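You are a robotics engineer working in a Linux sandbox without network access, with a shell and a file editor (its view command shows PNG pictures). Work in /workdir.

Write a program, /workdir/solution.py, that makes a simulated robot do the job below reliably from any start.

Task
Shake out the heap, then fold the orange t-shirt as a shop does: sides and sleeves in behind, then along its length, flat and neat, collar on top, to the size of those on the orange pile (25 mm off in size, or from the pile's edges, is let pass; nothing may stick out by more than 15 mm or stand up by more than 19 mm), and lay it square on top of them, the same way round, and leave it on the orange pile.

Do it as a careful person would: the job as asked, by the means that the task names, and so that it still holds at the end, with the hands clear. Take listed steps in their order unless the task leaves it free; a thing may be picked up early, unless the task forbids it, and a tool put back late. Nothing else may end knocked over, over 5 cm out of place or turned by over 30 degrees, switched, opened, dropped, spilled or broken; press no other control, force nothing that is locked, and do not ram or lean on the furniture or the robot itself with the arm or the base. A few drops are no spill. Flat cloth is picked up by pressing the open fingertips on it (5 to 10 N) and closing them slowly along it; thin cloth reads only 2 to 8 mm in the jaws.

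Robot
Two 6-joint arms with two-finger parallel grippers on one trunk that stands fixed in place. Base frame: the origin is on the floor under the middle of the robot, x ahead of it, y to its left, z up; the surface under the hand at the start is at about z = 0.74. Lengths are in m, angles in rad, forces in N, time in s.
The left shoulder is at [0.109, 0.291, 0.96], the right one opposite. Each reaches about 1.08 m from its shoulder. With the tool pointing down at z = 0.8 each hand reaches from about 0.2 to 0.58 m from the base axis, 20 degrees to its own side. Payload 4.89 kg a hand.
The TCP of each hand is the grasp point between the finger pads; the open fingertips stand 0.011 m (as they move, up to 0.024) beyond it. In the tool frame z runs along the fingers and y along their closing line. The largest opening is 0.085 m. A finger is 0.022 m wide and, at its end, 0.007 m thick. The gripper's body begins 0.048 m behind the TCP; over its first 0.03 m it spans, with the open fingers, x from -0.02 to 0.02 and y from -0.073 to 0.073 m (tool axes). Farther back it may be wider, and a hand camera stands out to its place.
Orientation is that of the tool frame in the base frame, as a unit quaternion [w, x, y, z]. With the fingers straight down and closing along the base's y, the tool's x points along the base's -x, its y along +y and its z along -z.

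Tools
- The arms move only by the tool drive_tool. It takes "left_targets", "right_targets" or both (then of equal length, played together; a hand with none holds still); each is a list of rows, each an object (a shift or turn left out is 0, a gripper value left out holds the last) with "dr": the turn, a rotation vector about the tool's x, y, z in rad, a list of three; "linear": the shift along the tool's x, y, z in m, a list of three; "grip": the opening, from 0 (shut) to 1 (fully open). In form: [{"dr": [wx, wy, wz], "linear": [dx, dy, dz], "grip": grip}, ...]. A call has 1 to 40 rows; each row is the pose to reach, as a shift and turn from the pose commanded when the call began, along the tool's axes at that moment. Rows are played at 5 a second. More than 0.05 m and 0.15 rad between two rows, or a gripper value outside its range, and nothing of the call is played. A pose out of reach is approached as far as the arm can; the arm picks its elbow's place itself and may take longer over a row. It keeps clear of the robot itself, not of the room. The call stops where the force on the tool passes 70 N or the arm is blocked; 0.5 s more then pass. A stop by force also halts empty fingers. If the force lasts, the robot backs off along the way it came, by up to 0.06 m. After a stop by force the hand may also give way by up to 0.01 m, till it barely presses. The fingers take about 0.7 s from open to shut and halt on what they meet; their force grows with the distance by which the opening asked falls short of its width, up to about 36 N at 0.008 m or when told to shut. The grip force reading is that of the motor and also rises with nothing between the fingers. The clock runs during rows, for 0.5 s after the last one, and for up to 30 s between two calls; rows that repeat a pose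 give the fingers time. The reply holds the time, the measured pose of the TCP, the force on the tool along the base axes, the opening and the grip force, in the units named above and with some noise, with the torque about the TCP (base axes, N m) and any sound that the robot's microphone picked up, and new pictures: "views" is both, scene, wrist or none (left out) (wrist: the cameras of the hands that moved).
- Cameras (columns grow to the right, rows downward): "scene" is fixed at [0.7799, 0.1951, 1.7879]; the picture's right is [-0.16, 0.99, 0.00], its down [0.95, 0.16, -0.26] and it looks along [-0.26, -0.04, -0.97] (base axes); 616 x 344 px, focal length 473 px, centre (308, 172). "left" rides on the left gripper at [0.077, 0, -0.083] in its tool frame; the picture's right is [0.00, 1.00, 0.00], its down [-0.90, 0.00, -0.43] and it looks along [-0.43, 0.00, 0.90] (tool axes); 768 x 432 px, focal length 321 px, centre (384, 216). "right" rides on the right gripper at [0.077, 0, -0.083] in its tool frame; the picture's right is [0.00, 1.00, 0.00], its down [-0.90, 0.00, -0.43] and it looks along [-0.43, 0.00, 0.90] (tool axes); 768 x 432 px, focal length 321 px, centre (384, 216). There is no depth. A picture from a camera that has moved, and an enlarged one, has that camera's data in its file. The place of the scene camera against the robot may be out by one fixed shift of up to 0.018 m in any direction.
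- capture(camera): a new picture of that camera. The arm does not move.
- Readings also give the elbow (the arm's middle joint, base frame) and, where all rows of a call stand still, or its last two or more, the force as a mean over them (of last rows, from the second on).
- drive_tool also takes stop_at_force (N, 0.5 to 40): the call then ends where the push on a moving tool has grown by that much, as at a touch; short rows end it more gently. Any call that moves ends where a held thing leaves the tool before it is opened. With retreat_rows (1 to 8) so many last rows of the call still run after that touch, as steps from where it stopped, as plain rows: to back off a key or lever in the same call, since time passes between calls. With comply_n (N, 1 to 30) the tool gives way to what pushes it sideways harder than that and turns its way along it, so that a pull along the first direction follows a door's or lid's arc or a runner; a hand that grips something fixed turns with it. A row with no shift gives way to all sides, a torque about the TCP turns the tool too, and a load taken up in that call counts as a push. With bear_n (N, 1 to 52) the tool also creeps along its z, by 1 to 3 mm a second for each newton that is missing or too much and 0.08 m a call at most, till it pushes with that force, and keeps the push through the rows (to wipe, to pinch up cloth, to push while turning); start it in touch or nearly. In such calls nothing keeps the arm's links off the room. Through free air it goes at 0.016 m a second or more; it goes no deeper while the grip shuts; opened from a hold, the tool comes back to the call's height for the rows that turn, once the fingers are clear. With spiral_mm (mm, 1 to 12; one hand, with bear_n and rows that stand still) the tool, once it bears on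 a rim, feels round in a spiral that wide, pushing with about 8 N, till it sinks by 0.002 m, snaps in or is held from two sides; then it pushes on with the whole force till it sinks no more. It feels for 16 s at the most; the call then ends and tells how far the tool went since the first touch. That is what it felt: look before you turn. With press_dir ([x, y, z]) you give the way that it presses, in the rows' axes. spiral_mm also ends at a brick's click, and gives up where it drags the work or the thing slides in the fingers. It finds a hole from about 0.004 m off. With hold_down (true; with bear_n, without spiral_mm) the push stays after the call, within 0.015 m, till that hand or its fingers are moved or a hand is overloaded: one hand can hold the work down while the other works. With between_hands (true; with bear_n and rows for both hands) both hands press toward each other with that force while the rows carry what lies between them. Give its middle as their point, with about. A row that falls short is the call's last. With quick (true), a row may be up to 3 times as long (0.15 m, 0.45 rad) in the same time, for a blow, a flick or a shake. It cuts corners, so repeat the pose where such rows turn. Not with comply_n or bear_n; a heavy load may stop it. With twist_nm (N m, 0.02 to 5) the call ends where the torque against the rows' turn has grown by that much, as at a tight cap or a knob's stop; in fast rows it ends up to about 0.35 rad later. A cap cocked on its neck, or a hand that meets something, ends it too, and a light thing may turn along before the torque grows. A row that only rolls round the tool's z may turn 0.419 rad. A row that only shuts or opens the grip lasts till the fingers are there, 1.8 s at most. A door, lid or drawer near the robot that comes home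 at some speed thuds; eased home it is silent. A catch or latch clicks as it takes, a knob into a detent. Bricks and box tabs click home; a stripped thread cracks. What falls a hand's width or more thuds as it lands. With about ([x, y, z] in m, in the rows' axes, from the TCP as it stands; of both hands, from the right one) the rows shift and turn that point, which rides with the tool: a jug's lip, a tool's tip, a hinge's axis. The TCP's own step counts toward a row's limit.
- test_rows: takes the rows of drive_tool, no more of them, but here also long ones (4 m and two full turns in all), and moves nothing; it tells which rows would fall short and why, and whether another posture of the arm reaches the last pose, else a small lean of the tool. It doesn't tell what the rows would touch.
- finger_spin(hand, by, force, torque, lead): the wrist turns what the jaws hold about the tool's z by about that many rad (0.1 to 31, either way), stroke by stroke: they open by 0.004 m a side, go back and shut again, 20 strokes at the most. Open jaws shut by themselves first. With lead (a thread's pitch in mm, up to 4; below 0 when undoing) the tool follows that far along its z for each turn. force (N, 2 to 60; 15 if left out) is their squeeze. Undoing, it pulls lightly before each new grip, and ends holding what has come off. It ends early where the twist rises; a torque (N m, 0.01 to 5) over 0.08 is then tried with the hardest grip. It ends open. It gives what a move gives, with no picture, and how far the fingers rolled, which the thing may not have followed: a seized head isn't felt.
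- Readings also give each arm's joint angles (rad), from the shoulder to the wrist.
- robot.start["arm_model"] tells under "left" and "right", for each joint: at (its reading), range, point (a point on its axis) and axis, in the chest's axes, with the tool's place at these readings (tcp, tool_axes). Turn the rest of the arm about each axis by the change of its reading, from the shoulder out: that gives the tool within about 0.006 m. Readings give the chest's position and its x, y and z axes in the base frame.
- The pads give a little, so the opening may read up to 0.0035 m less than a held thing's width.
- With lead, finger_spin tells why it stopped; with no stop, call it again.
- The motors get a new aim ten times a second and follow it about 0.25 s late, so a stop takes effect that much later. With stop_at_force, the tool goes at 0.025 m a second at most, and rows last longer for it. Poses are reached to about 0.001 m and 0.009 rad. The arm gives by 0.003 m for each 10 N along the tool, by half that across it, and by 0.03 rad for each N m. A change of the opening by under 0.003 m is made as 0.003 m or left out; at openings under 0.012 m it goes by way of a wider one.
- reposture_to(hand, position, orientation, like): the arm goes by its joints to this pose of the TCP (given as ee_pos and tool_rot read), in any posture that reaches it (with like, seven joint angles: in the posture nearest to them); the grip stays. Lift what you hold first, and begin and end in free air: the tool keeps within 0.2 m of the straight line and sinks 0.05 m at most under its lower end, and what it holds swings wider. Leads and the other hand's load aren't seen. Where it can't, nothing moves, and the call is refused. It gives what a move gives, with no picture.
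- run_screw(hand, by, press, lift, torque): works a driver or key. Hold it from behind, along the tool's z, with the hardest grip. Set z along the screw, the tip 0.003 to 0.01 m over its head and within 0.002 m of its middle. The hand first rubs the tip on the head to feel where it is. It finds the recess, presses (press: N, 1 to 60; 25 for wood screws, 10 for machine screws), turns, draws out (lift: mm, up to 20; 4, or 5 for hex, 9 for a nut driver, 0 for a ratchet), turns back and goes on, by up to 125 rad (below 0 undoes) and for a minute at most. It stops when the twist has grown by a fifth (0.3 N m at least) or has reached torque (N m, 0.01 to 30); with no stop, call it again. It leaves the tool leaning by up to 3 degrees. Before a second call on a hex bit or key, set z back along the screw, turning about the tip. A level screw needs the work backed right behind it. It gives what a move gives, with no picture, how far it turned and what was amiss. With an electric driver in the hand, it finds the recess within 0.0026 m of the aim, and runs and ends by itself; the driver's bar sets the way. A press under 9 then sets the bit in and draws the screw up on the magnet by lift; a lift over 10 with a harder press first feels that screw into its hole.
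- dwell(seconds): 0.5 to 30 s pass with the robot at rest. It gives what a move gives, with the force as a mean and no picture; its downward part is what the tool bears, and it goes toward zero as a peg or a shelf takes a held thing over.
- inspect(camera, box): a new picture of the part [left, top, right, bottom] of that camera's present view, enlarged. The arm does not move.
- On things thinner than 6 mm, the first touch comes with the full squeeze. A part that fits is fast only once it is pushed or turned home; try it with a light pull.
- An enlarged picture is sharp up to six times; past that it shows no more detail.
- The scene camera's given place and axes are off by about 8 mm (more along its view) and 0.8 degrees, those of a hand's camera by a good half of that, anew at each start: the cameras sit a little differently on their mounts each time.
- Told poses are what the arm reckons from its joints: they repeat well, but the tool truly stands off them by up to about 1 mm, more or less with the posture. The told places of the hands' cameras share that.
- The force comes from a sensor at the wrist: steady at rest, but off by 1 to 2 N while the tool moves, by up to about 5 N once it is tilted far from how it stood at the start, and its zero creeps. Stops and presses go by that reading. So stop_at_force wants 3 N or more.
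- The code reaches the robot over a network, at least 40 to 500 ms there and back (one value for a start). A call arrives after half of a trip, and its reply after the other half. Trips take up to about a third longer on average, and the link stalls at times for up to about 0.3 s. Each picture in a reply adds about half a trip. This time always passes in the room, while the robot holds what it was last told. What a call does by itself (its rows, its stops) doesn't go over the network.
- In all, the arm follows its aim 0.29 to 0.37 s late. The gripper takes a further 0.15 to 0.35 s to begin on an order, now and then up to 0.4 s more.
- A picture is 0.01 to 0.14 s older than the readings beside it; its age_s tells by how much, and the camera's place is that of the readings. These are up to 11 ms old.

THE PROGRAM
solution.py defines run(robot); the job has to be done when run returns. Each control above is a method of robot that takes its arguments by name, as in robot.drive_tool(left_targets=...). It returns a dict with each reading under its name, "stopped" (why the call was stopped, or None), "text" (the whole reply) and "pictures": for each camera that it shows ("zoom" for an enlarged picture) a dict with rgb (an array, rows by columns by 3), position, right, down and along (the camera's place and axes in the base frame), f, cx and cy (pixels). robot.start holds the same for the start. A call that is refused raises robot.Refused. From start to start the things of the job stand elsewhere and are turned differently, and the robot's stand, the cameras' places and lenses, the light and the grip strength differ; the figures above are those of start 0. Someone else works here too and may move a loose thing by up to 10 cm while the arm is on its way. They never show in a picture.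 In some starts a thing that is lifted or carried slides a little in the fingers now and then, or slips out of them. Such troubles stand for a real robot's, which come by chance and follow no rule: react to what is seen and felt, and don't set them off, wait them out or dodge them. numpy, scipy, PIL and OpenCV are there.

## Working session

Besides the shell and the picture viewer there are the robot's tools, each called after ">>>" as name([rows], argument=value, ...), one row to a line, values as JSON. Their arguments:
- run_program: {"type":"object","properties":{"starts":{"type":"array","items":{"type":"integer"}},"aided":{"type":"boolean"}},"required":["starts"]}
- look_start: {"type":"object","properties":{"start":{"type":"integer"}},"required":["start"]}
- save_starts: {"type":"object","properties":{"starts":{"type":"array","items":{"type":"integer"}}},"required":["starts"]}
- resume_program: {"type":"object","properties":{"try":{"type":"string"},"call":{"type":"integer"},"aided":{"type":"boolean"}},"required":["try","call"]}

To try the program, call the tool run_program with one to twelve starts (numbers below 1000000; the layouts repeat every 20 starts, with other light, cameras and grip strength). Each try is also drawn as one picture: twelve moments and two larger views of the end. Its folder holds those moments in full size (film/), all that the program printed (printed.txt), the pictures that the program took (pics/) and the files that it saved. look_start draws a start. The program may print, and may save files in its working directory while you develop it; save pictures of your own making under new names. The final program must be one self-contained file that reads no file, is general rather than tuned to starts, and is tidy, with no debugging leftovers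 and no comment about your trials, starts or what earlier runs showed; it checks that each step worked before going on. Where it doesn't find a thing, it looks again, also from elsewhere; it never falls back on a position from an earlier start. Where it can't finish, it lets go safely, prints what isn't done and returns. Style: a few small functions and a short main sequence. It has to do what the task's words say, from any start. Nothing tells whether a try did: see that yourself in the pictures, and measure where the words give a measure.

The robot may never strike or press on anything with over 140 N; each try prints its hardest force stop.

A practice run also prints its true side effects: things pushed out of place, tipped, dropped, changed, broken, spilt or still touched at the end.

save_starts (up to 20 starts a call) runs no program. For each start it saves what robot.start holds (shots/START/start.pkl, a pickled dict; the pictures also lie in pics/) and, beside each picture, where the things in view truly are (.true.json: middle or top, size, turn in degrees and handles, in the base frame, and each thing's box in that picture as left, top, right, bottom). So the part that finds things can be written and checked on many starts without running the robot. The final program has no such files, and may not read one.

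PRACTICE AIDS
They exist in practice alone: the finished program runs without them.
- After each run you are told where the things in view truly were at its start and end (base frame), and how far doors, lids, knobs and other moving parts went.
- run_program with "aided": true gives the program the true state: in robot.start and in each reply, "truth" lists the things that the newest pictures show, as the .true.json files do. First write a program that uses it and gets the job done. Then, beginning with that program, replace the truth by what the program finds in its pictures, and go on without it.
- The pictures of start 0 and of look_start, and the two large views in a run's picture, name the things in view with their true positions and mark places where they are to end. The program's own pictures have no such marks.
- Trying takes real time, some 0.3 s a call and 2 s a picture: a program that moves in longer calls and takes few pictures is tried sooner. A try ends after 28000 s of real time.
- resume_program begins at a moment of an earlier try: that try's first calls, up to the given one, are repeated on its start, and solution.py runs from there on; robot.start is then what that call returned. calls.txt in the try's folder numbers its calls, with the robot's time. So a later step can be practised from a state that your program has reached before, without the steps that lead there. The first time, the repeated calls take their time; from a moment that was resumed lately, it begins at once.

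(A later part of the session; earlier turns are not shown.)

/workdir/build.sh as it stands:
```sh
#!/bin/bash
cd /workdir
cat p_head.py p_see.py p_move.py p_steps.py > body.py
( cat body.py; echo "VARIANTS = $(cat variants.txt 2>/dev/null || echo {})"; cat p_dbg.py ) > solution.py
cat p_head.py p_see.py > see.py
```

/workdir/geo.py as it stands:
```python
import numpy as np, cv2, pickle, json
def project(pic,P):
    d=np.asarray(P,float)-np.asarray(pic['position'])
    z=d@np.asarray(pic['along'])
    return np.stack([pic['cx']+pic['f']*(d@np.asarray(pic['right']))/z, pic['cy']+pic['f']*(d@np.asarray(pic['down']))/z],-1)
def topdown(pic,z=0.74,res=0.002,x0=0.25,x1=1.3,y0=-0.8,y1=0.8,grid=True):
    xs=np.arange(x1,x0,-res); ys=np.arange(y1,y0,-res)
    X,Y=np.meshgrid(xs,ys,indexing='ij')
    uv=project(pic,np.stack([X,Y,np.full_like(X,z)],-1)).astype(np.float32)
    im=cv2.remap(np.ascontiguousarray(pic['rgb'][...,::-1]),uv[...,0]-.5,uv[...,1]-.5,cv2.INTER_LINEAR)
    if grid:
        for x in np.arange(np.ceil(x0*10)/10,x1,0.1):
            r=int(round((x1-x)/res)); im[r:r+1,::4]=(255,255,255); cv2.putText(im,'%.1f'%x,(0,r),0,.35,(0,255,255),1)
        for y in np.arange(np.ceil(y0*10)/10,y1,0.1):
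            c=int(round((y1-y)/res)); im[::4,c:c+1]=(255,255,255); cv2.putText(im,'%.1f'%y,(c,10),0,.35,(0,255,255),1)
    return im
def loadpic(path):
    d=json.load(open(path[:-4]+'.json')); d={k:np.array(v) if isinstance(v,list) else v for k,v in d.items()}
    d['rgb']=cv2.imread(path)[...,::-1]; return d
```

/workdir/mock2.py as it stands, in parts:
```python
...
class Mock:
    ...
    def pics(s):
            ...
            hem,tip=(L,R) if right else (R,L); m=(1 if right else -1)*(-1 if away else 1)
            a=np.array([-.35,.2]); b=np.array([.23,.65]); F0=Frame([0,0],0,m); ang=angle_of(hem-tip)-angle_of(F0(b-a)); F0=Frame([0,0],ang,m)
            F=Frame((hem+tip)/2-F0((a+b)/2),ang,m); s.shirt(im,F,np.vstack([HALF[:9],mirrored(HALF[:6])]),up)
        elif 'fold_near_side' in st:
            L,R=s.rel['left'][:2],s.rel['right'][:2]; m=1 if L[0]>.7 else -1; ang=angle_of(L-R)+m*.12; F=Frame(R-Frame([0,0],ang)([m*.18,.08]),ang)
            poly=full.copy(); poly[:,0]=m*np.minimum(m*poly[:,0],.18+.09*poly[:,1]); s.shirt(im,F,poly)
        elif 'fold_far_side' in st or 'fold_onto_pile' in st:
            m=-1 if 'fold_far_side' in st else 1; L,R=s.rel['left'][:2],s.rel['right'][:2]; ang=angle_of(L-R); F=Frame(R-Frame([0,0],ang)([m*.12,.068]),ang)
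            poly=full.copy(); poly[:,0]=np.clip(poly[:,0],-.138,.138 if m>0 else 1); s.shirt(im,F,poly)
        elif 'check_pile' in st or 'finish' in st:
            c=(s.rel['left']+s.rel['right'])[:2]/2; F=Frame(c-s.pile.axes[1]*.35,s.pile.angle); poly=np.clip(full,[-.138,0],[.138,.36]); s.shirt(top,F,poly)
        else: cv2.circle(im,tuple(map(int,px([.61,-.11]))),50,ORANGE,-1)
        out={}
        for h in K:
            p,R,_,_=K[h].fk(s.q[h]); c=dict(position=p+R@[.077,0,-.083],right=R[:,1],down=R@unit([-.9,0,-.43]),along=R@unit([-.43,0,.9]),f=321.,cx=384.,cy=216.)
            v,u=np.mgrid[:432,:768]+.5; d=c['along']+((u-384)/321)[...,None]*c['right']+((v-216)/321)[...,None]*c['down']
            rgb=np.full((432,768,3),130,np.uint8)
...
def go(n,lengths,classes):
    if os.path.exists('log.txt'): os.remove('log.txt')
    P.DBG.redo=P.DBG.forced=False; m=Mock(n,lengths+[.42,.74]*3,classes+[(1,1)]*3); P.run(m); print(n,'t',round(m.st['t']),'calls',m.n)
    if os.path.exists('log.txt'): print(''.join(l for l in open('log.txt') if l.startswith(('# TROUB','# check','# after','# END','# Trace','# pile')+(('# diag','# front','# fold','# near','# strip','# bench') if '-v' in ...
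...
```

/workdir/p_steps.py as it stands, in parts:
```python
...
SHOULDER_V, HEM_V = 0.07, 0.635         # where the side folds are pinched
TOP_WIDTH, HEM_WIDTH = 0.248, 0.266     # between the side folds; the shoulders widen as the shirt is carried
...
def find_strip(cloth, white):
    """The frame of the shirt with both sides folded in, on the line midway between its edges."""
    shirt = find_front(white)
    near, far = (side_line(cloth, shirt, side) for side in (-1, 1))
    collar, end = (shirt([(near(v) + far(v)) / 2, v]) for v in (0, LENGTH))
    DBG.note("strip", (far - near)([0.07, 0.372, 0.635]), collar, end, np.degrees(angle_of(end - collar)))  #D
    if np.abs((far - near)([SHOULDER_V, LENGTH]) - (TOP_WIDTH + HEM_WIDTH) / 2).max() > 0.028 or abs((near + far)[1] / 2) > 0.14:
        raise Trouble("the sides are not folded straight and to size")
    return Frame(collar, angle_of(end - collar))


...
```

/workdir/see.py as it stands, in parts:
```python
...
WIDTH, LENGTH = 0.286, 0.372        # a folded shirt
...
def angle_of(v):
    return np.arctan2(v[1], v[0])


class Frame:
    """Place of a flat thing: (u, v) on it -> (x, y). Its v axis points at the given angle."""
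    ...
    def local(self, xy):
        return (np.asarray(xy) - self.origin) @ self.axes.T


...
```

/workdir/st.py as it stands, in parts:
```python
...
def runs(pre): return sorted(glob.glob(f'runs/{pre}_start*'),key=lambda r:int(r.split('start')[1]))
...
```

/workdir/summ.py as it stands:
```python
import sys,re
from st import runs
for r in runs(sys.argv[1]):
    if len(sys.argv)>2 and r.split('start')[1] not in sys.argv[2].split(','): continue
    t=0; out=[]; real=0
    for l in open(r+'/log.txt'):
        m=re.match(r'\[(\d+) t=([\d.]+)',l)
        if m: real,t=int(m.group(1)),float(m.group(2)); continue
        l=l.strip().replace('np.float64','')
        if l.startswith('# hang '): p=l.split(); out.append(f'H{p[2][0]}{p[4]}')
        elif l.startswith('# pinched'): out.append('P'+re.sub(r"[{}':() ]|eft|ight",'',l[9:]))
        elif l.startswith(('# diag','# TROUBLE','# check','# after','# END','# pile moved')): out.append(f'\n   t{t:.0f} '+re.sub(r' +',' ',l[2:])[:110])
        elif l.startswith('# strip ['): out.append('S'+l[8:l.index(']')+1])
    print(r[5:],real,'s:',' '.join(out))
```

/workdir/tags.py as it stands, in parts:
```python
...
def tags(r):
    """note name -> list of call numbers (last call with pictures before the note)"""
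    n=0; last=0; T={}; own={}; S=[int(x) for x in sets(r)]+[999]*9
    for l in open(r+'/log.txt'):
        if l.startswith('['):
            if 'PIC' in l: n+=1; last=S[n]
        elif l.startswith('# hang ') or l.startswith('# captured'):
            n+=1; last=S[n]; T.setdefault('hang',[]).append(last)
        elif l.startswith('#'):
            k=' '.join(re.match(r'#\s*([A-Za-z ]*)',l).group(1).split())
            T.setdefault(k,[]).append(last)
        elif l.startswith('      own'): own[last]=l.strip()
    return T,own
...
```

```bash
cd /workdir && python - <<'E'
s=open('p_steps.py').read()
s=s.replace("    if np.abs((far - near)([SHOULDER_V, LENGTH]) - (TOP_WIDTH + HEM_WIDTH) / 2).max() > 0.028 or abs((near + far)[1] / 2) > 0.14:",
"    top, hem = (far - near)([SHOULDER_V, HEM_V])\n    if abs(top - TOP_WIDTH) > 0.028 or abs(hem - HEM_WIDTH) > 0.05 or abs((near + far)[1] / 2) > 0.14:")
open('p_steps.py','w').write(s)
E
./build.sh; python - <<'E'
import mock2
mock2.go(27,[.42,.74],[(1,1)])
E
rm -f chart*.png log.txt
```

```text
Trouble: the sides are not folded straight and to size
Not done: the shirt does not lie neatly folded on the orange pile.
27 t 157 calls 69
# pile [0.584 0.346] -84.064
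# pile [0.584 0.347] -84.074
# TROUBLE Trouble('the sides are not folded straight and to size')
```

```bash
cd /workdir && sed -i 's/np.clip(poly\[:,0\],-.138,.138 if m>0 else 1)/np.clip(poly[:,0],-.127,.127 if m>0 else 1)/' mock2.py; python - <<'E'
import mock2
mock2.go(27,[.42,.74],[(1,1)])
E
rm -f chart*.png log.txt
```

```text
The shirt lies folded on the orange pile.
27 t 212 calls 91
# pile [0.584 0.346] -84.064
# pile [0.584 0.347] -84.074
# pile [0.584 0.347] -84.085
# check [  4.64  -11.698] -0.278 [20 20 20 21] 0.795
```

>>> run_program(starts=[307,311,315,316,317,327,331,335,336,337,347,355], aided=true)

```text
start 307: the program ran to its end; ended at 226 s after 88 calls; force stops 0; side effects: none; picture: runs/016_start307/film.png
truly, at the start (base frame, m): orange pile top [0.584, 0.347, 0.79], turned -84.0 degrees; orange t-shirt middle [0.616, -0.133, 0.784], its own corners (two of the hem, then the upper outer ends) [[0.71, -0.125, 0.743], [0.606, -0.151, 0.742], [0.697, -0.007, 0.752], [0.685, -0.192, 0.741]], the middle of its top edge [0.507, -0.101, 0.744], 12% lying open; folded orange t-shirt middle [0.578, 0.342, 0.775], turned -83.0 degrees; folded orange t-shirt middle [0.592, 0.355, 0.755], turned -85.0 degrees; shirt board middle [0.584, 0.347, 0.743], turned -84.0 degrees
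truly, at the end (base frame, m): orange pile top [0.584, 0.347, 0.79], turned -84.0 degrees; orange t-shirt middle [0.564, 0.352, 0.799], its own corners (two of the hem, then the upper outer ends) [[0.703, 0.453, 0.79], [0.682, 0.313, 0.797], [0.667, 0.352, 0.794], [0.663, 0.372, 0.812]], the middle of its top edge [0.745, 0.39, 0.787], 29% lying open
The shirt lies folded on the orange pile.

start 311: the program ran to its end; ended at 217 s after 89 calls; force stops 0; side effects: none; picture: runs/016_start311/film.png
truly, at the start (base frame, m): orange pile top [0.558, 0.331, 0.79], turned -89.0 degrees; orange t-shirt middle [0.616, -0.133, 0.784], its own corners (two of the hem, then the upper outer ends) [[0.71, -0.125, 0.743], [0.606, -0.151, 0.742], [0.697, -0.007, 0.752], [0.685, -0.192, 0.741]], the middle of its top edge [0.507, -0.101, 0.744], 12% lying open; folded orange t-shirt middle [0.551, 0.327, 0.775], turned -87.0 degrees; folded orange t-shirt middle [0.567, 0.334, 0.755], turned -90.0 degrees; shirt board middle [0.558, 0.331, 0.743], turned -89.0 degrees
truly, at the end (base frame, m): orange pile top [0.558, 0.331, 0.79], turned -89.0 degrees; orange t-shirt middle [0.537, 0.327, 0.799], its own corners (two of the hem, then the upper outer ends) [[0.67, 0.412, 0.796], [0.657, 0.301, 0.802], [0.615, 0.341, 0.795], [0.642, 0.34, 0.812]], the middle of its top edge [0.722, 0.318, 0.787], 29% lying open
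The shirt lies folded on the orange pile.

start 315: the program ran to its end; ended at 256 s after 90 calls; force stops 0; side effects: none; picture: runs/016_start315/film.png
truly, at the start (base frame, m): orange pile top [0.577, 0.22, 0.79], turned -95.0 degrees; orange t-shirt middle [0.616, -0.133, 0.784], its own corners (two of the hem, then the upper outer ends) [[0.71, -0.125, 0.743], [0.606, -0.151, 0.742], [0.697, -0.007, 0.752], [0.685, -0.192, 0.741]], the middle of its top edge [0.507, -0.101, 0.744], 12% lying open; folded orange t-shirt middle [0.57, 0.217, 0.775], turned -94.0 degrees; folded orange t-shirt middle [0.587, 0.215, 0.755], turned -96.0 degrees; shirt board middle [0.577, 0.22, 0.743], turned -95.0 degrees; polishing cloth middle [0.715, 0.607, 0.759], its own corners [[0.86, 0.567, 0.741], [0.738, 0.556, 0.741], [0.621, 0.708, 0.758], [0.714, 0.569, 0.782]], 23% lying open
truly, at the end (base frame, m): orange pile top [0.577, 0.22, 0.79], turned -95.0 degrees; orange t-shirt middle [0.556, 0.219, 0.798], its own corners (two of the hem, then the upper outer ends) [[0.701, 0.281, 0.789], [0.679, 0.123, 0.79], [0.671, 0.208, 0.791], [0.652, 0.19, 0.805]], the middle of its top edge [0.734, 0.201, 0.787], 29% lying open
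The shirt lies folded on the orange pile.

start 316: the program ran to its end; ended at 230 s after 87 calls; force stops 0; side effects: none; picture: runs/016_start316/film.png
truly, at the start (base frame, m): orange pile top [0.572, 0.356, 0.79], turned -94.0 degrees; orange t-shirt middle [0.616, -0.133, 0.784], its own corners (two of the hem, then the upper outer ends) [[0.71, -0.125, 0.743], [0.606, -0.151, 0.742], [0.697, -0.007, 0.752], [0.685, -0.192, 0.741]], the middle of its top edge [0.507, -0.101, 0.744], 12% lying open; folded orange t-shirt middle [0.565, 0.352, 0.775], turned -93.0 degrees; folded orange t-shirt middle [0.582, 0.351, 0.755], turned -96.0 degrees; shirt board middle [0.572, 0.356, 0.743], turned -94.0 degrees; polishing cloth middle [0.715, 0.607, 0.759], its own corners [[0.86, 0.567, 0.741], [0.738, 0.556, 0.741], [0.621, 0.708, 0.758], [0.714, 0.569, 0.782]], 23% lying open
truly, at the end (base frame, m): orange pile top [0.572, 0.356, 0.79], turned -94.0 degrees; orange t-shirt middle [0.553, 0.359, 0.798], its own corners (two of the hem, then the upper outer ends) [[0.703, 0.505, 0.769], [0.676, 0.292, 0.788], [0.675, 0.351, 0.79], [0.628, 0.378, 0.799]], the middle of its top edge [0.736, 0.35, 0.787], 30% lying open
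The shirt lies folded on the orange pile.

start 317: the program ran to its end; ended at 247 s after 91 calls; force stops 0; side effects: none; picture: runs/016_start317/film.png
truly, at the start (base frame, m): orange pile top [0.567, 0.266, 0.79], turned -90.0 degrees; orange t-shirt middle [0.616, -0.133, 0.784], its own corners (two of the hem, then the upper outer ends) [[0.71, -0.125, 0.743], [0.606, -0.151, 0.742], [0.697, -0.007, 0.752], [0.685, -0.192, 0.741]], the middle of its top edge [0.507, -0.101, 0.744], 12% lying open; folded orange t-shirt middle [0.561, 0.262, 0.775], turned -89.0 degrees; folded orange t-shirt middle [0.578, 0.267, 0.755], turned -92.0 degrees; shirt board middle [0.567, 0.266, 0.743], turned -90.0 degrees; polishing cloth middle [0.715, 0.607, 0.759], its own corners [[0.86, 0.567, 0.741], [0.738, 0.556, 0.741], [0.621, 0.708, 0.758], [0.714, 0.569, 0.782]], 23% lying open
truly, at the end (base frame, m): orange pile top [0.567, 0.266, 0.79], turned -90.0 degrees; orange t-shirt middle [0.547, 0.279, 0.797], its own corners (two of the hem, then the upper outer ends) [[0.644, 0.434, 0.748], [0.665, 0.212, 0.787], [0.653, 0.292, 0.791], [0.655, 0.296, 0.8]], the middle of its top edge [0.74, 0.281, 0.787], 31% lying open
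Trouble: the shirt sticks out over the pile's edge
Not done: the shirt does not lie neatly folded on the orange pile.

start 327: the program ran to its end; ended at 214 s after 90 calls; force stops 0; side effects: none; picture: runs/016_start327/film.png
truly, at the start (base frame, m): orange pile top [0.584, 0.347, 0.79], turned -84.0 degrees; orange t-shirt middle [0.616, -0.133, 0.784], its own corners (two of the hem, then the upper outer ends) [[0.71, -0.125, 0.743], [0.606, -0.151, 0.742], [0.697, -0.007, 0.752], [0.685, -0.192, 0.741]], the middle of its top edge [0.507, -0.101, 0.744], 12% lying open; folded orange t-shirt middle [0.578, 0.342, 0.775], turned -83.0 degrees; folded orange t-shirt middle [0.592, 0.355, 0.755], turned -85.0 degrees; shirt board middle [0.584, 0.347, 0.743], turned -84.0 degrees; polishing cloth middle [0.715, 0.607, 0.759], its own corners [[0.86, 0.567, 0.741], [0.738, 0.556, 0.741], [0.621, 0.708, 0.758], [0.714, 0.569, 0.782]], 23% lying open
truly, at the end (base frame, m): orange pile top [0.584, 0.347, 0.79], turned -84.0 degrees; orange t-shirt middle [0.559, 0.345, 0.799], its own corners (two of the hem, then the upper outer ends) [[0.656, 0.429, 0.788], [0.688, 0.323, 0.789], [0.654, 0.344, 0.8], [0.674, 0.344, 0.807]], the middle of its top edge [0.747, 0.354, 0.787], 29% lying open
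The shirt lies folded on the orange pile.

start 331: the program ran to its end; ended at 220 s after 80 calls; force stops 1, the hardest at 70 N; side effects: ts shirt is still touched; picture: runs/016_start331/film.png
truly, at the start (base frame, m): orange pile top [0.558, 0.331, 0.79], turned -89.0 degrees; orange t-shirt middle [0.616, -0.133, 0.784], its own corners (two of the hem, then the upper outer ends) [[0.71, -0.125, 0.743], [0.606, -0.151, 0.742], [0.697, -0.007, 0.752], [0.685, -0.192, 0.741]], the middle of its top edge [0.507, -0.101, 0.744], 12% lying open; folded orange t-shirt middle [0.551, 0.327, 0.775], turned -87.0 degrees; folded orange t-shirt middle [0.567, 0.334, 0.755], turned -90.0 degrees; shirt board middle [0.558, 0.331, 0.743], turned -89.0 degrees; polishing cloth middle [0.715, 0.607, 0.759], its own corners [[0.86, 0.567, 0.741], [0.738, 0.556, 0.741], [0.621, 0.708, 0.758], [0.714, 0.569, 0.782]], 23% lying open
truly, at the end (base frame, m): orange pile top [0.558, 0.331, 0.79], turned -89.0 degrees; orange t-shirt middle [0.454, -0.1, 0.755], its own corners (two of the hem, then the upper outer ends) [[0.705, -0.296, 0.76], [0.362, -0.48, 0.788], [0.642, -0.126, 0.753], [0.528, 0.141, 0.756]], the middle of its top edge [0.419, 0.162, 0.796], 51% lying open; folded orange t-shirt middle [0.551, 0.327, 0.775], turned -87.0 degrees; folded orange t-shirt middle [0.567, 0.334, 0.755], turned -90.0 degrees; shirt board middle [0.558, 0.331, 0.743], turned -89.0 degrees
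Trouble: stopped in row 3 (right hand): the force on the tool passed its limit at 70 N (the readings are from after the stop); the commanded pose is now the measured one

start 335: the program ran to its end; ended at 219 s after 88 calls; force stops 0; side effects: none; picture: runs/016_start335/film.png
truly, at the start (base frame, m): orange pile top [0.577, 0.22, 0.79], turned -95.0 degrees; orange t-shirt middle [0.616, -0.133, 0.784], its own corners (two of the hem, then the upper outer ends) [[0.71, -0.125, 0.743], [0.606, -0.151, 0.742], [0.697, -0.007, 0.752], [0.685, -0.192, 0.741]], the middle of its top edge [0.507, -0.101, 0.744], 12% lying open; folded orange t-shirt middle [0.57, 0.217, 0.775], turned -94.0 degrees; folded orange t-shirt middle [0.587, 0.215, 0.755], turned -96.0 degrees; shirt board middle [0.577, 0.22, 0.743], turned -95.0 degrees
truly, at the end (base frame, m): orange pile top [0.577, 0.22, 0.79], turned -95.0 degrees; orange t-shirt middle [0.553, 0.226, 0.797], its own corners (two of the hem, then the upper outer ends) [[0.708, 0.33, 0.79], [0.676, 0.155, 0.79], [0.662, 0.232, 0.791], [0.636, 0.194, 0.799]], the middle of its top edge [0.732, 0.208, 0.787], 29% lying open
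The shirt lies folded on the orange pile.

start 336: the program ran to its end; ended at 242 s after 94 calls; force stops 0; side effects: none; picture: runs/016_start336/film.png
truly, at the start (base frame, m): orange pile top [0.572, 0.356, 0.79], turned -94.0 degrees; orange t-shirt middle [0.616, -0.133, 0.784], its own corners (two of the hem, then the upper outer ends) [[0.71, -0.125, 0.743], [0.606, -0.151, 0.742], [0.697, -0.007, 0.752], [0.685, -0.192, 0.741]], the middle of its top edge [0.507, -0.101, 0.744], 12% lying open; folded orange t-shirt middle [0.565, 0.352, 0.775], turned -93.0 degrees; folded orange t-shirt middle [0.582, 0.351, 0.755], turned -96.0 degrees; shirt board middle [0.572, 0.356, 0.743], turned -94.0 degrees; polishing cloth middle [0.715, 0.607, 0.759], its own corners [[0.86, 0.567, 0.741], [0.738, 0.556, 0.741], [0.621, 0.708, 0.758], [0.714, 0.569, 0.782]], 23% lying open
truly, at the end (base frame, m): orange pile top [0.572, 0.356, 0.79], turned -94.0 degrees; orange t-shirt middle [0.535, 0.355, 0.801], its own corners (two of the hem, then the upper outer ends) [[0.692, 0.439, 0.79], [0.626, 0.269, 0.787], [0.64, 0.368, 0.791], [0.634, 0.412, 0.809]], the middle of its top edge [0.728, 0.305, 0.787], 30% lying open
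Trouble: the shirt does not lie square on the pile
Not done: the shirt does not lie neatly folded on the orange pile.

start 337: the program ran to its end; ended at 222 s after 90 calls; force stops 0; side effects: none; picture: runs/016_start337/film.png
truly, at the start (base frame, m): orange pile top [0.567, 0.266, 0.79], turned -90.0 degrees; orange t-shirt middle [0.616, -0.133, 0.784], its own corners (two of the hem, then the upper outer ends) [[0.71, -0.125, 0.743], [0.606, -0.151, 0.742], [0.697, -0.007, 0.752], [0.685, -0.192, 0.741]], the middle of its top edge [0.507, -0.101, 0.744], 12% lying open; folded orange t-shirt middle [0.561, 0.262, 0.775], turned -89.0 degrees; folded orange t-shirt middle [0.578, 0.267, 0.755], turned -92.0 degrees; shirt board middle [0.567, 0.266, 0.743], turned -90.0 degrees
truly, at the end (base frame, m): orange pile top [0.567, 0.266, 0.79], turned -90.0 degrees; orange t-shirt middle [0.545, 0.27, 0.799], its own corners (two of the hem, then the upper outer ends) [[0.682, 0.395, 0.787], [0.635, 0.182, 0.793], [0.662, 0.261, 0.788], [0.643, 0.307, 0.794]], the middle of its top edge [0.737, 0.299, 0.787], 30% lying open
Trouble: the shirt does not lie square on the pile
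Not done: the shirt does not lie neatly folded on the orange pile.

start 347: the program ran to its end; ended at 222 s after 92 calls; force stops 0; side effects: none; picture: runs/016_start347/film.png
truly, at the start (base frame, m): orange pile top [0.584, 0.347, 0.79], turned -84.0 degrees; orange t-shirt middle [0.616, -0.133, 0.784], its own corners (two of the hem, then the upper outer ends) [[0.71, -0.125, 0.743], [0.606, -0.151, 0.742], [0.697, -0.007, 0.752], [0.685, -0.192, 0.741]], the middle of its top edge [0.507, -0.101, 0.744], 12% lying open; folded orange t-shirt middle [0.578, 0.342, 0.775], turned -83.0 degrees; folded orange t-shirt middle [0.592, 0.355, 0.755], turned -85.0 degrees; shirt board middle [0.584, 0.347, 0.743], turned -84.0 degrees; polishing cloth middle [0.715, 0.607, 0.759], its own corners [[0.86, 0.567, 0.741], [0.738, 0.556, 0.741], [0.621, 0.708, 0.758], [0.714, 0.569, 0.782]], 23% lying open
truly, at the end (base frame, m): orange pile top [0.584, 0.347, 0.79], turned -84.0 degrees; orange t-shirt middle [0.561, 0.35, 0.799], its own corners (two of the hem, then the upper outer ends) [[0.681, 0.49, 0.788], [0.68, 0.339, 0.788], [0.667, 0.36, 0.792], [0.637, 0.399, 0.811]], the middle of its top edge [0.748, 0.36, 0.787], 29% lying open
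Trouble: the shirt sticks out over the pile's edge
Not done: the shirt does not lie neatly folded on the orange pile.

start 355: the program ran to its end; ended at 224 s after 89 calls; force stops 0; side effects: none; picture: runs/016_start355/film.png
truly, at the start (base frame, m): orange pile top [0.577, 0.22, 0.79], turned -95.0 degrees; orange t-shirt middle [0.616, -0.133, 0.784], its own corners (two of the hem, then the upper outer ends) [[0.71, -0.125, 0.743], [0.606, -0.151, 0.742], [0.697, -0.007, 0.752], [0.685, -0.192, 0.741]], the middle of its top edge [0.507, -0.101, 0.744], 12% lying open; folded orange t-shirt middle [0.57, 0.217, 0.775], turned -94.0 degrees; folded orange t-shirt middle [0.587, 0.215, 0.755], turned -96.0 degrees; shirt board middle [0.577, 0.22, 0.743], turned -95.0 degrees
truly, at the end (base frame, m): orange pile top [0.577, 0.22, 0.79], turned -95.0 degrees; orange t-shirt middle [0.557, 0.223, 0.799], its own corners (two of the hem, then the upper outer ends) [[0.681, 0.309, 0.79], [0.678, 0.177, 0.791], [0.664, 0.235, 0.791], [0.661, 0.216, 0.81]], the middle of its top edge [0.74, 0.197, 0.787], 29% lying open
The shirt lies folded on the orange pile.
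```

```bash
cd /workdir; python summ.py 016 | cut -c1-200; python fin2.py 016 all 4; python edges.py 016; python hem.py 016
```

```text
016_start307 3247 s: Hr0.415 Pr4.2 Hr0.799 Pl5.4 
   t92 diag 0.981 134.051 True 945 [0.378 0.232] Pr4.6 Pl4.9,r5.0 Pl5.0,r5.0 S[0.238 0.257 0.273] S[0.24  0.254 0.267] Pl7.7,r8.0 
   t226 check [ 18.981 -12.464] -3.893 [19 19 20 21] 0.825
016_start311 3234 s: Hr0.403 Pr4.3 Hr0.79 Pl5.1 
   t86 diag 0.963 132.763 True 912 [0.335 0.239] Pr5.3 Pl4.9,r4.9 Pl4.9,r5.1 S[0.236 0.257 0.275] S[0.239 0.254 0.268] Pl8.1,r9.2 
   t217 check [-14.612 -3.45 ] 4.623 [11 12 14 16] 0.821
016_start315 3365 s: Hr0.442 Pr6.6 Hr0.796 Pl4.5 
   t97 diag 1.0 133.317 True 845 [0.342 0.146] Pr4.5 Pl5.1,r4.9 Pl5.0,r4.5 S[0.242 0.248 0.253] S[0.245 0.248 0.25 ] Pl8.4,r6.8 
   t256 check [ 0.247 -2.661] 5.553 [15 18 19 21] 0.835
016_start316 3247 s: Hr0.433 Pr5.0 Hr0.778 Pl6.7 
   t88 diag 1.0 130.574 True 994 [0.339 0.254] Pr4.6 Pl7.4,r5.0 Pl5.4,r4.6 S[0.246 0.262 0.275] S[0.252 0.258 0.263] Pl8.3,r6.9 
   t230 check [ 0.985 -7.807] -3.206 [19 20 20 22] 0.83
016_start317 3356 s: Hr0.445 Pr4.0 Hr0.811 Pl5.2 
   t91 diag 1.0 139.076 True 974 [0.319 0.203] Pr4.8 Pl5.2,r4.8 Pl4.4,r5.4 S[0.234 0.243 0.25 ] S[0.237 0.242 0.247] Pl7.9,r8.1 
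   t245 check [ 7.531 -16.379] -1.199 [28 28 29 30] 0.827 
   t245 TROUBLE Trouble("the shirt sticks out over the pile's edge")
016_start327 3078 s: Hr0.43 Pr4.6 Hr0.829 Pl3.7 
   t83 diag 0.963 135.563 True 922 [0.348 0.258] Pr5.3 Pl4.6,r4.6 Pl4.2,r4.9 S[0.244 0.25  0.256] S[0.246 0.249 0.251] Pl8.0,r8.0 
   t214 check [-2.409 -6.1 ] 1.056 [13 14 15 15] 0.823
016_start331 3498 s: Hr0.442 Pr4.6 Hr0.781 Pl4.5 
   t95 TROUBLE Trouble('stopped in row 3 (right hand): the force on the tool passed its limit at 70 N (the readings a Hl0.721 Pr6.1 
   t142 diag 0.481 119.704 False 0 [0.347 0.331] Pr3.0 Pr4.5 Hr0.748 Pl4.5 
   t209 diag 0.389 112.262 False 0 [0.474 0.277] Pr4.3 
   t220 END
016_start335 3312 s: Hr0.439 Pr5.8 Hr0.784 Pl5.8 
   t88 diag 1.0 130.671 True 814 [0.366 0.155] Pr4.3 Pl4.6,r4.6 Pl5.4,r5.4 S[0.245 0.257 0.267] S[0.247 0.255 0.263] Pl8.6,r7.4 
   t219 check [1.084 2.173] 2.094 [19 20 21 21] 0.827
016_start336 3462 s: Hr0.409 Pr4.5 Hr0.757 Pl5.7 
   t89 diag 0.944 135.267 True 1024 [0.309 0.252] Pr4.8 Pl5.7,r5.3 Pl5.7,r5.6 S[0.232 0.257 0.279] S[0.236 0.253 0.268] Pl10.0,r5.3 Pr6.7 
   t240 check [-39.255 7.899] 8.706 [19 20 20 21] 0.833 
   t240 TROUBLE Trouble('the shirt does not lie square on the pile')
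016_start337 3303 s: Hr0.436 Pr4.6 Hr0.793 Pl4.9 
   t86 diag 0.981 135.299 True 938 [0.371 0.213] Pr5.0 Pl4.4,r4.4 Pl4.8,r4.4 S[0.255 0.253 0.251] S[0.257 0.25  0.244] Pl8.8,r9.6 
   t221 check [ 20.687 -16.645] -8.182 [25 25 32 33] 0.824 
   t221 TROUBLE Trouble('the shirt does not lie square on the pile')
016_start347 3093 s: Hr0.433 Pr4.4 Hr0.817 Pl5.4 
   t88 diag 0.981 131.278 True 872 [0.379 0.26 ] Pr4.4 Pl4.7,r4.4 Pl4.5,r4.7 S[0.249 0.26  0.269] S[0.249 0.258 0.266] Pl7.6,r8.3 
   t221 check [-10.885 -7.274] -1.719 [20 21 22 22] 0.825 
   t221 TROUBLE Trouble("the shirt sticks out over the pile's edge")
016_start355 3225 s: Hr0.418 Pr4.7 Hr0.769 Pl4.6 
   t86 diag 0.981 137.283 True 861 [0.321 0.154] Pr4.2 Pl5.2,r5.2 Pl4.2,r4.7 S[0.257 0.253 0.25 ] S[0.259 0.253 0.248] Pl8.1,r7.2 
   t224 check [ -6.647 -11.064] 2.637 [12 13 14 15] 0.83
307 top 0.822 corners [[125, 175], [-127, 177], [-124, -159], [157, -143]] neck [25, -165] hem [[92, -130, 790], [-44, -94, 797]]
311 top 0.826 corners [[126, 176], [-134, 178], [-150, -149], [143, -140]] neck [-15, -163] hem [[79, -113, 796], [-31, -98, 802]]
315 top 0.829 corners [[-121, 187], [-167, -117], [138, -147], [126, 183]] neck [-5, -158] hem [[71, -118, 789], [-87, -110, 790]]
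316 top 0.826 corners [[-123, 182], [-163, -147], [157, -120], [130, 182]] neck [5, -164] hem [[157, -120, 769], [-56, -108, 788]]
317 top 0.824 corners [[120, 182], [-115, 183], [-145, -156], [167, -131]] neck [15, -173] hem [[167, -77, 748], [-54, -98, 787]]
327 top 0.826 corners [[119, 189], [-126, 183], [-141, -151], [143, -137]] neck [-10, -163] hem [[73, -81, 788], [-34, -101, 789]]
335 top 0.822 corners [[-129, 183], [-130, -147], [149, -133], [119, 187]] neck [1, -155] hem [[120, -120, 790], [-56, -104, 790]]
336 top 0.834 corners [[-127, 204], [-147, -138], [124, -116], [125, 173]] neck [-39, -159] hem [[91, -113, 790], [-83, -59, 787]]
337 top 0.825 corners [[127, 177], [-117, 186], [-136, -161], [150, -146]] neck [32, -170] hem [[129, -115, 787], [-84, -68, 793]]
347 top 0.823 corners [[128, 179], [-124, 181], [-132, -154], [157, -124]] neck [-4, -165] hem [[131, -112, 788], [-18, -95, 788]]
355 top 0.828 corners [[-127, 179], [-156, -136], [149, -143], [122, 180]] neck [-8, -164] hem [[97, -95, 790], [-34, -104, 791]]
016 307 near [141, 142, 141, 141, 140, 139] far [157, 159, 155, 147, 140, 136] collar [172, 164, 166] fold [185, 189, 186]
016 311 near [155, 155, 150, 142, 141, 140] far [142, 142, 138, 137, 139, 137] collar [164, 159, 166] fold [0, 0, 0]
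016 315 near [0, 168, 151, 139, 138, 139] far [143, 145, 140, 135, 138, 133] collar [163, 153, 172] fold [191, 193, 188]
016 316 near [161, 155, 145, 140, 139, 140] far [141, 163, 159, 151, 140, 133] collar [178, 159, 165] fold [186, 188, 187]
016 317 near [147, 145, 142, 142, 141, 140] far [166, 170, 169, 162, 153, 136] collar [182, 170, 176] fold [188, 185, 189]
016 327 near [148, 147, 142, 141, 139, 139] far [145, 147, 148, 146, 140, 136] collar [172, 159, 174] fold [196, 192, 197]
016 335 near [143, 143, 144, 142, 141, 141] far [151, 156, 154, 151, 142, 141] collar [170, 153, 168] fold [194, 198, 195]
016 336 near [150, 163, 168, 159, 143, 140] far [135, 137, 138, 137, 142, 138] collar [157, 159, 152] fold [0, 0, 189]
016 337 near [139, 140, 139, 144, 139, 139] far [156, 163, 164, 153, 140, 134] collar [179, 173, 164] fold [193, 181, 188]
016 347 near [141, 142, 141, 140, 139, 139] far [155, 159, 154, 148, 141, 136] collar [177, 160, 174] fold [191, 191, 192]
016 355 near [159, 153, 142, 141, 140, 141] far [146, 144, 144, 141, 140, 138] collar [172, 160, 175] fold [190, 193, 191]
[[148. 150. 146. 143. 140. 140.]
 [149. 153. 151. 146. 141. 136.]] [[ 7.  9.  8.  5.  1.  1.]
 [ 9. 10. 10.  8.  4.  2.]]
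307 | strip  hem u [57, -27] slv [95, -50] c [-121, 118]| packet hem u [179, 236] slv [198, 243] v [928, 819, 852, 866]| final hem u [92, -44] slv [-3, 16] c [-124, 157]
311 | strip  hem u [66, -36] slv [92, -46] c [-113, 126]| packet hem u [159, 201] slv [152, 202] v [903, 829, 823, 833]| final hem u [79, -31] slv [9, 7] c [-150, 143]
315 | strip  hem u [39, -29] slv [83, -59] c [-97, 125]| packet hem u [230, 245] slv [263, 274] v [764, 667, 728, 679]| final hem u [71, -87] slv [-3, -23] c [-167, 138]
316 | strip  hem u [131, -24] slv [68, -50] c [-116, 118]| packet hem u [166, 201] slv [218, 211] v [978, 796, 838, 861]| final hem u [157, -56] slv [2, 25] c [-163, 157]
317 | strip  hem u [89, -40] slv [89, -46] c [-111, 104]| packet hem u [219, 230] slv [233, 262] v [853, 654, 719, 707]| final hem u [167, -54] slv [25, 29] c [-145, 167]
327 | strip  hem u [42, -15] slv [106, -43] c [-110, 120]| packet hem u [204, 265] slv [236, 282] v [915, 830, 841, 842]| final hem u [73, -34] slv [-10, -12] c [-141, 143]
335 | strip  hem u [71, -30] slv [83, -52] c [-124, 107]| packet hem u [251, 221] slv [239, 262] v [799, 654, 712, 670]| final hem u [120, -56] slv [19, -20] c [-130, 149]
336 | strip  hem u [144, -61] slv [102, -43] c [-124, 112]| packet hem u [166, 210] slv [192, 227] v [921, 770, 857, 886]| final hem u [91, -83] slv [16, 60] c [-147, 124]
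337 | strip  hem u [147, -56] slv [90, -39] c [-109, 122]| packet hem u [150, 184] slv [157, 182] v [891, 710, 769, 794]| final hem u [129, -84] slv [-4, 40] c [-136, 150]
347 | strip  hem u [99, -30] slv [108, -46] c [-91, 111]| packet hem u [170, 225] slv [194, 208] v [973, 857, 858, 889]| final hem u [131, -18] slv [4, 46] c [-132, 157]
355 | strip  hem u [42, -26] slv [84, -48] c [-89, 128]| packet hem u [237, 266] slv [232, 284] v [789, 688, 716, 690]| final hem u [97, -34] slv [22, 3] c [-156, 149]
```

View /workdir/v/a.png

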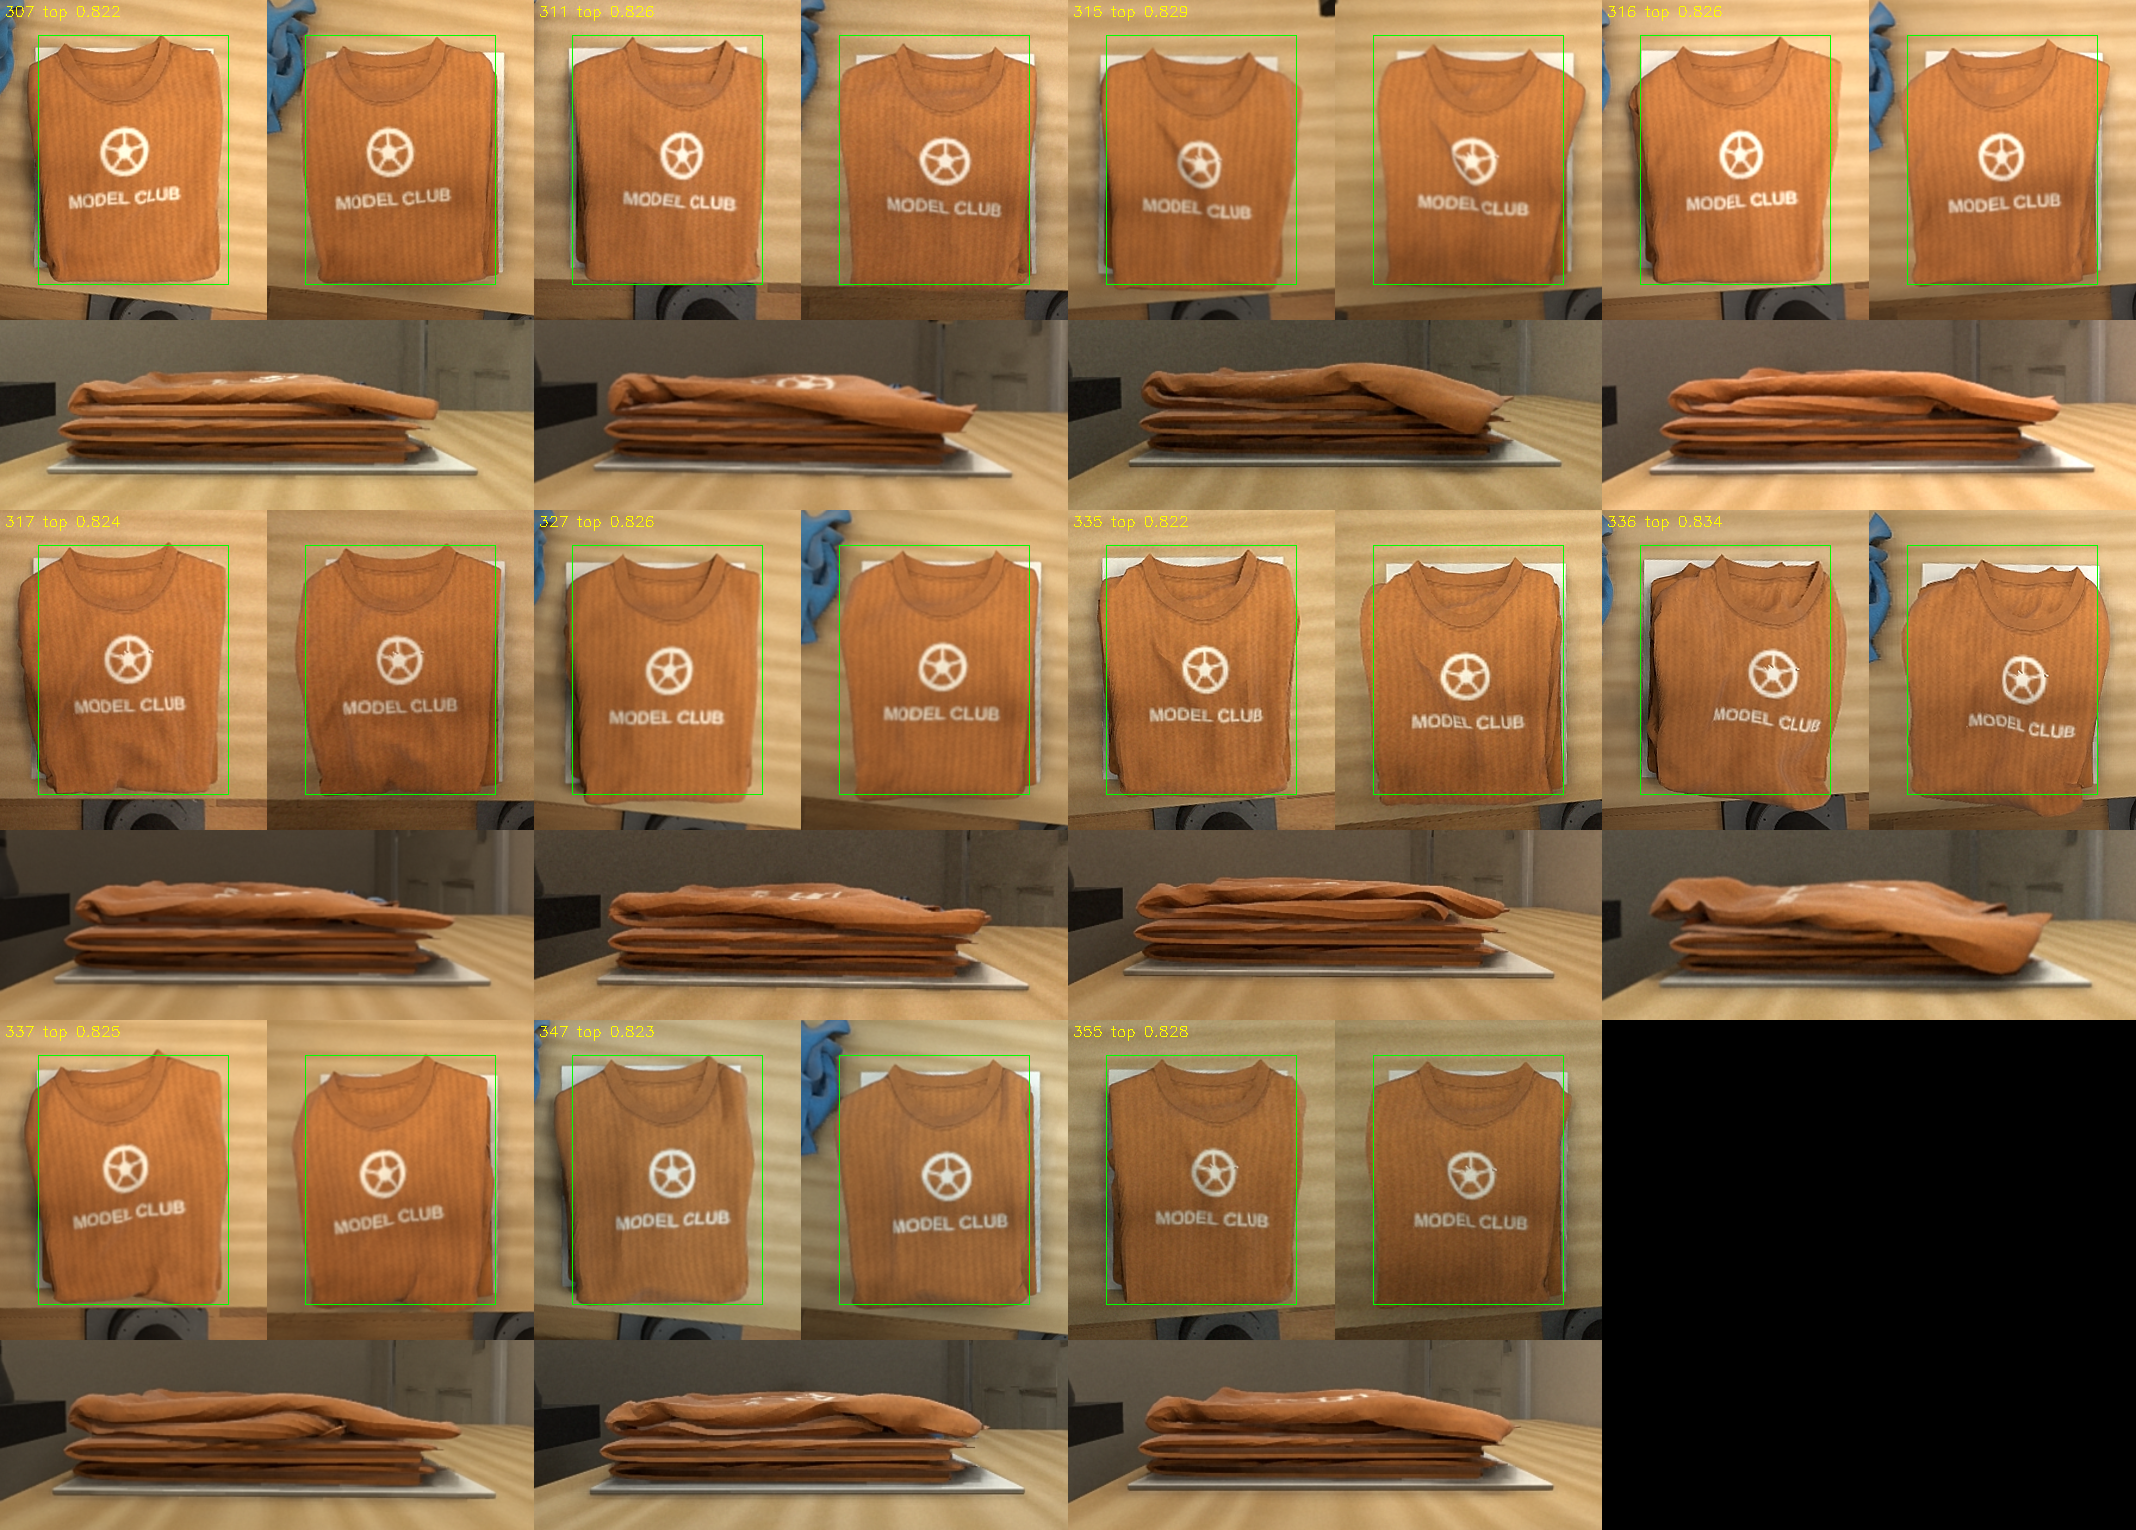

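```bash
cd /workdir && cat > hangw.py <<'E'
import sys,ast,re
from tags import *
from see import *
for r in runs(sys.argv[1]):
    s=r.split('start')[1]; L=open(r+'/log.txt').read().split('\n')
    if not any(l.startswith('# packet hangs') for l in L): continue
    i=[k for k,l in enumerate(L) if l.startswith('# packet hangs')][0]
    def state(k):
        c=[j for j in range(k,0,-1) if L[j].startswith('[')][0]
        l,rr=[np.array(ast.literal_eval(x)) for x in re.findall(r'[lr] (\[.*?\])',L[c])]
        o=L[k]; own=np.array(ast.literal_eval(o[9:o.index('neck')].strip())); nk=np.array(ast.literal_eval(o[o.index('neck')+4:o.index('top')].strip())); co=np.array(ast.literal_eval(o[o.index('corners')+7:].strip()))
        F=Frame((l+rr)[:2]/2,angle_of(l-rr)+np.pi/2); f=lambda p:np.int32(1000*np.c_[F.local(np.atleast_2d(p)[:,:2]),np.atleast_2d(p)[:,2]-l[2]]).tolist() if np.shape(p)[-1]==3 else np.int32(1000*F.local(p)).tolist()
        return f'hem {f(own[:2])} slv {f(own[2:])} neck {f(nk)[0]} corners {f(co)}'
    ks=[k for k in range(i-2,i+1) if L[k].startswith('      own')]
    if ks: print(s,state(ks[-1]))
E
python hangw.py 016; python hangw.py 014; grep -n -B12 -A3 "TROUBLE" runs/016_start331/log.txt | grep -v own | cut -c1-200 | head -24
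```

```text
307 hem [[133, -3, -328], [-39, -6, -296]] slv [[33, 6, -267], [0, -25, -261]] neck [41, -47, -341] corners [[-115, 26, -176], [-99, -55, -311], [176, -67, -296], [157, 34, -311]]
311 hem [[133, -2, -305], [-46, -3, -298]] slv [[28, 4, -264], [3, -28, -262]] neck [12, -47, -345] corners [[-118, -56, -325], [170, -55, -310], [159, 18, -281], [-131, 25, -229]]
315 hem [[111, -4, -317], [-51, -2, -311]] slv [[30, -9, -277], [-13, -24, -269]] neck [12, -43, -348] corners [[-126, -71, -328], [142, -62, -331], [149, 33, -284], [-104, 59, -293]]
316 hem [[166, 8, -316], [-52, -5, -306]] slv [[20, -25, -288], [40, -32, -239]] neck [26, -53, -335] corners [[-122, 35, -228], [-121, -64, -336], [194, -43, -277], [168, 31, -311]]
317 hem [[169, 9, -296], [-51, 12, -299]] slv [[33, -4, -272], [5, -23, -262]] neck [16, -37, -353] corners [[-103, 48, -295], [-121, -63, -335], [178, -29, -305], [168, 67, -276]]
327 hem [[111, 4, -305], [-46, -1, -306]] slv [[5, 6, -272], [-22, -24, -265]] neck [9, -54, -347] corners [[-113, 33, -262], [-107, -69, -307], [162, -56, -318], [142, 62, -282]]
335 hem [[152, -7, -314], [-36, 3, -303]] slv [[43, -5, -264], [-16, -18, -240]] neck [19, -45, -343] corners [[-118, 23, -262], [-100, -74, -344], [149, -51, -290], [155, 36, -287]]
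336 hem [[114, 31, -316], [-99, 15, -251]] slv [[24, -17, -266], [93, -37, -243]] neck [-22, -46, -338] corners [[-171, -26, -295], [118, -74, -259], [142, 30, -184], [-144, 45, -232]]
337 hem [[177, -3, -309], [-80, -3, -272]] slv [[-7, 2, -290], [37, -26, -267]] neck [40, -62, -341] corners [[-119, -53, -339], [159, -117, -283], [179, 12, -300], [-117, 46, -252]]
347 hem [[153, 12, -310], [-46, 12, -303]] slv [[15, 2, -279], [31, -30, -251]] neck [12, -41, -343] corners [[-126, 44, -292], [-106, -58, -329], [179, -39, -292], [151, 50, -302]]
355 hem [[128, 6, -305], [-24, -5, -300]] slv [[41, 10, -266], [-4, -28, -260]] neck [-1, -48, -348] corners [[-112, 35, -218], [-120, -66, -308], [156, -49, -319], [111, 72, -269]]
102 hem [[161, -10, -296], [-52, -1, -299]] slv [[32, -27, -269], [39, -26, -268]] neck [17, -55, -350] corners [[-123, 24, -109], [-138, -55, -328], [181, -69, -303], [176, 27, -270]]
103 hem [[119, 0, -299], [-99, 2, -324]] slv [[-29, -19, -237], [50, -12, -281]] neck [-17, -46, -328] corners [[-124, -63, -305], [162, -67, -293], [168, 37, -265], [-102, 44, -181]]
105 hem [[152, -1, -292], [-64, 1, -299]] slv [[35, -34, -268], [44, -18, -267]] neck [19, -49, -348] corners [[-124, 24, -244], [-105, -78, -333], [176, -77, -302], [164, 37, -287]]
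106 hem [[157, -5, -300], [-89, -5, -295]] slv [[18, -18, -275], [61, -51, -278]] neck [17, -52, -344] corners [[-133, 30, -278], [-128, -60, -334], [178, -57, -311], [153, 45, -279]]
109 hem [[139, -10, -299], [-83, 0, -310]] slv [[31, -13, -255], [23, -27, -267]] neck [13, -51, -344] corners [[-124, -67, -322], [171, -70, -312], [163, 36, -273], [-123, 36, -306]]
110 hem [[140, 6, -316], [-68, -6, -301]] slv [[39, -11, -263], [30, -31, -267]] neck [10, -41, -347] corners [[-119, -62, -321], [170, -66, -307], [162, 26, -305], [-119, 45, -294]]
111 hem [[138, -6, -304], [-60, -2, -289]] slv [[13, -32, -280], [43, -31, -276]] neck [26, -37, -343] corners [[-125, 25, -204], [-115, -67, -330], [193, -62, -290], [157, 38, -267]]
112 hem [[124, 3, -299], [-60, 0, -304]] slv [[54, -7, -269], [1, -27, -262]] neck [2, -50, -347] corners [[-125, 29, -246], [-105, -66, -335], [151, -45, -310], [137, 62, -268]]
115 hem [[157, 15, -302], [-55, 4, -303]] slv [[34, -15, -275], [53, -25, -264]] neck [23, -47, -346] corners [[-126, 26, -230], [-113, -67, -338], [177, -87, -286], [141, 56, -286]]
118 hem [[122, -16, -318], [-45, -4, -298]] slv [[40, -8, -274], [15, -21, -253]] neck [20, -45, -341] corners [[-122, 39, -299], [-104, -92, -323], [165, -72, -301], [146, 22, -298]]
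84-[1225 t=82.5] l [0.553, 0.199, 1.261] F[0.0, -3.0, -0.5] g3.5/34 r [0.555, -0.56, 1.261] F[-0.4, 3.0, 0.0] g4.0/6   
86-# taut 0.759 [0.0, 0.3, 0.9, 1.7]
87-[1260 t=84.7] l [0.884, 0.23, 1.229] F[1.2, -4.7, -0.9] g3.3/34 r [0.884, -0.528, 1.23] F[-0.6, 3.2, -0.4] g4.0/5  PIC 
89-[1336 t=89.8] l [0.374, 0.229, 0.866] F[0.0, -2.9, -0.4] g3.3/34 r [0.373, -0.53, 0.82] F[0.4, 1.9, 0.0] g4.0/5  PIC 
91-# laid
92-[1386 t=93.2] l [0.374, 0.23, 0.866] F[0.1, -1.6, -0.3] g3.3/34 r [0.374, -0.531, 0.92] F[-0.1, 1.5, -0.9] g29.7/0   
94-[1414 t=94.6] l [0.374, 0.229, 0.866] F[-0.1, -0.7, 0.8] g3.3/34 r [0.44, -0.495, 0.994] F[0.3, -1.4, -0.3] g71.3/1 stopped in row 3 (right hand): the force on the tool passed its limit at 70 N (th
96:# TROUBLE Trouble('stopped in row 3 (right hand): the force on the tool passed its limit at 70 N (the readings are from after the stop); the commanded pose is now the measured one')
97-[1508 t=99.7] l [0.56, -0.121, 1.659] F[9.8, -4.8, -0.1] g3.3/34 r [0.5, -0.479, 1.02] F[-1.7, -1.0, 1.1] g85.1/0   
```

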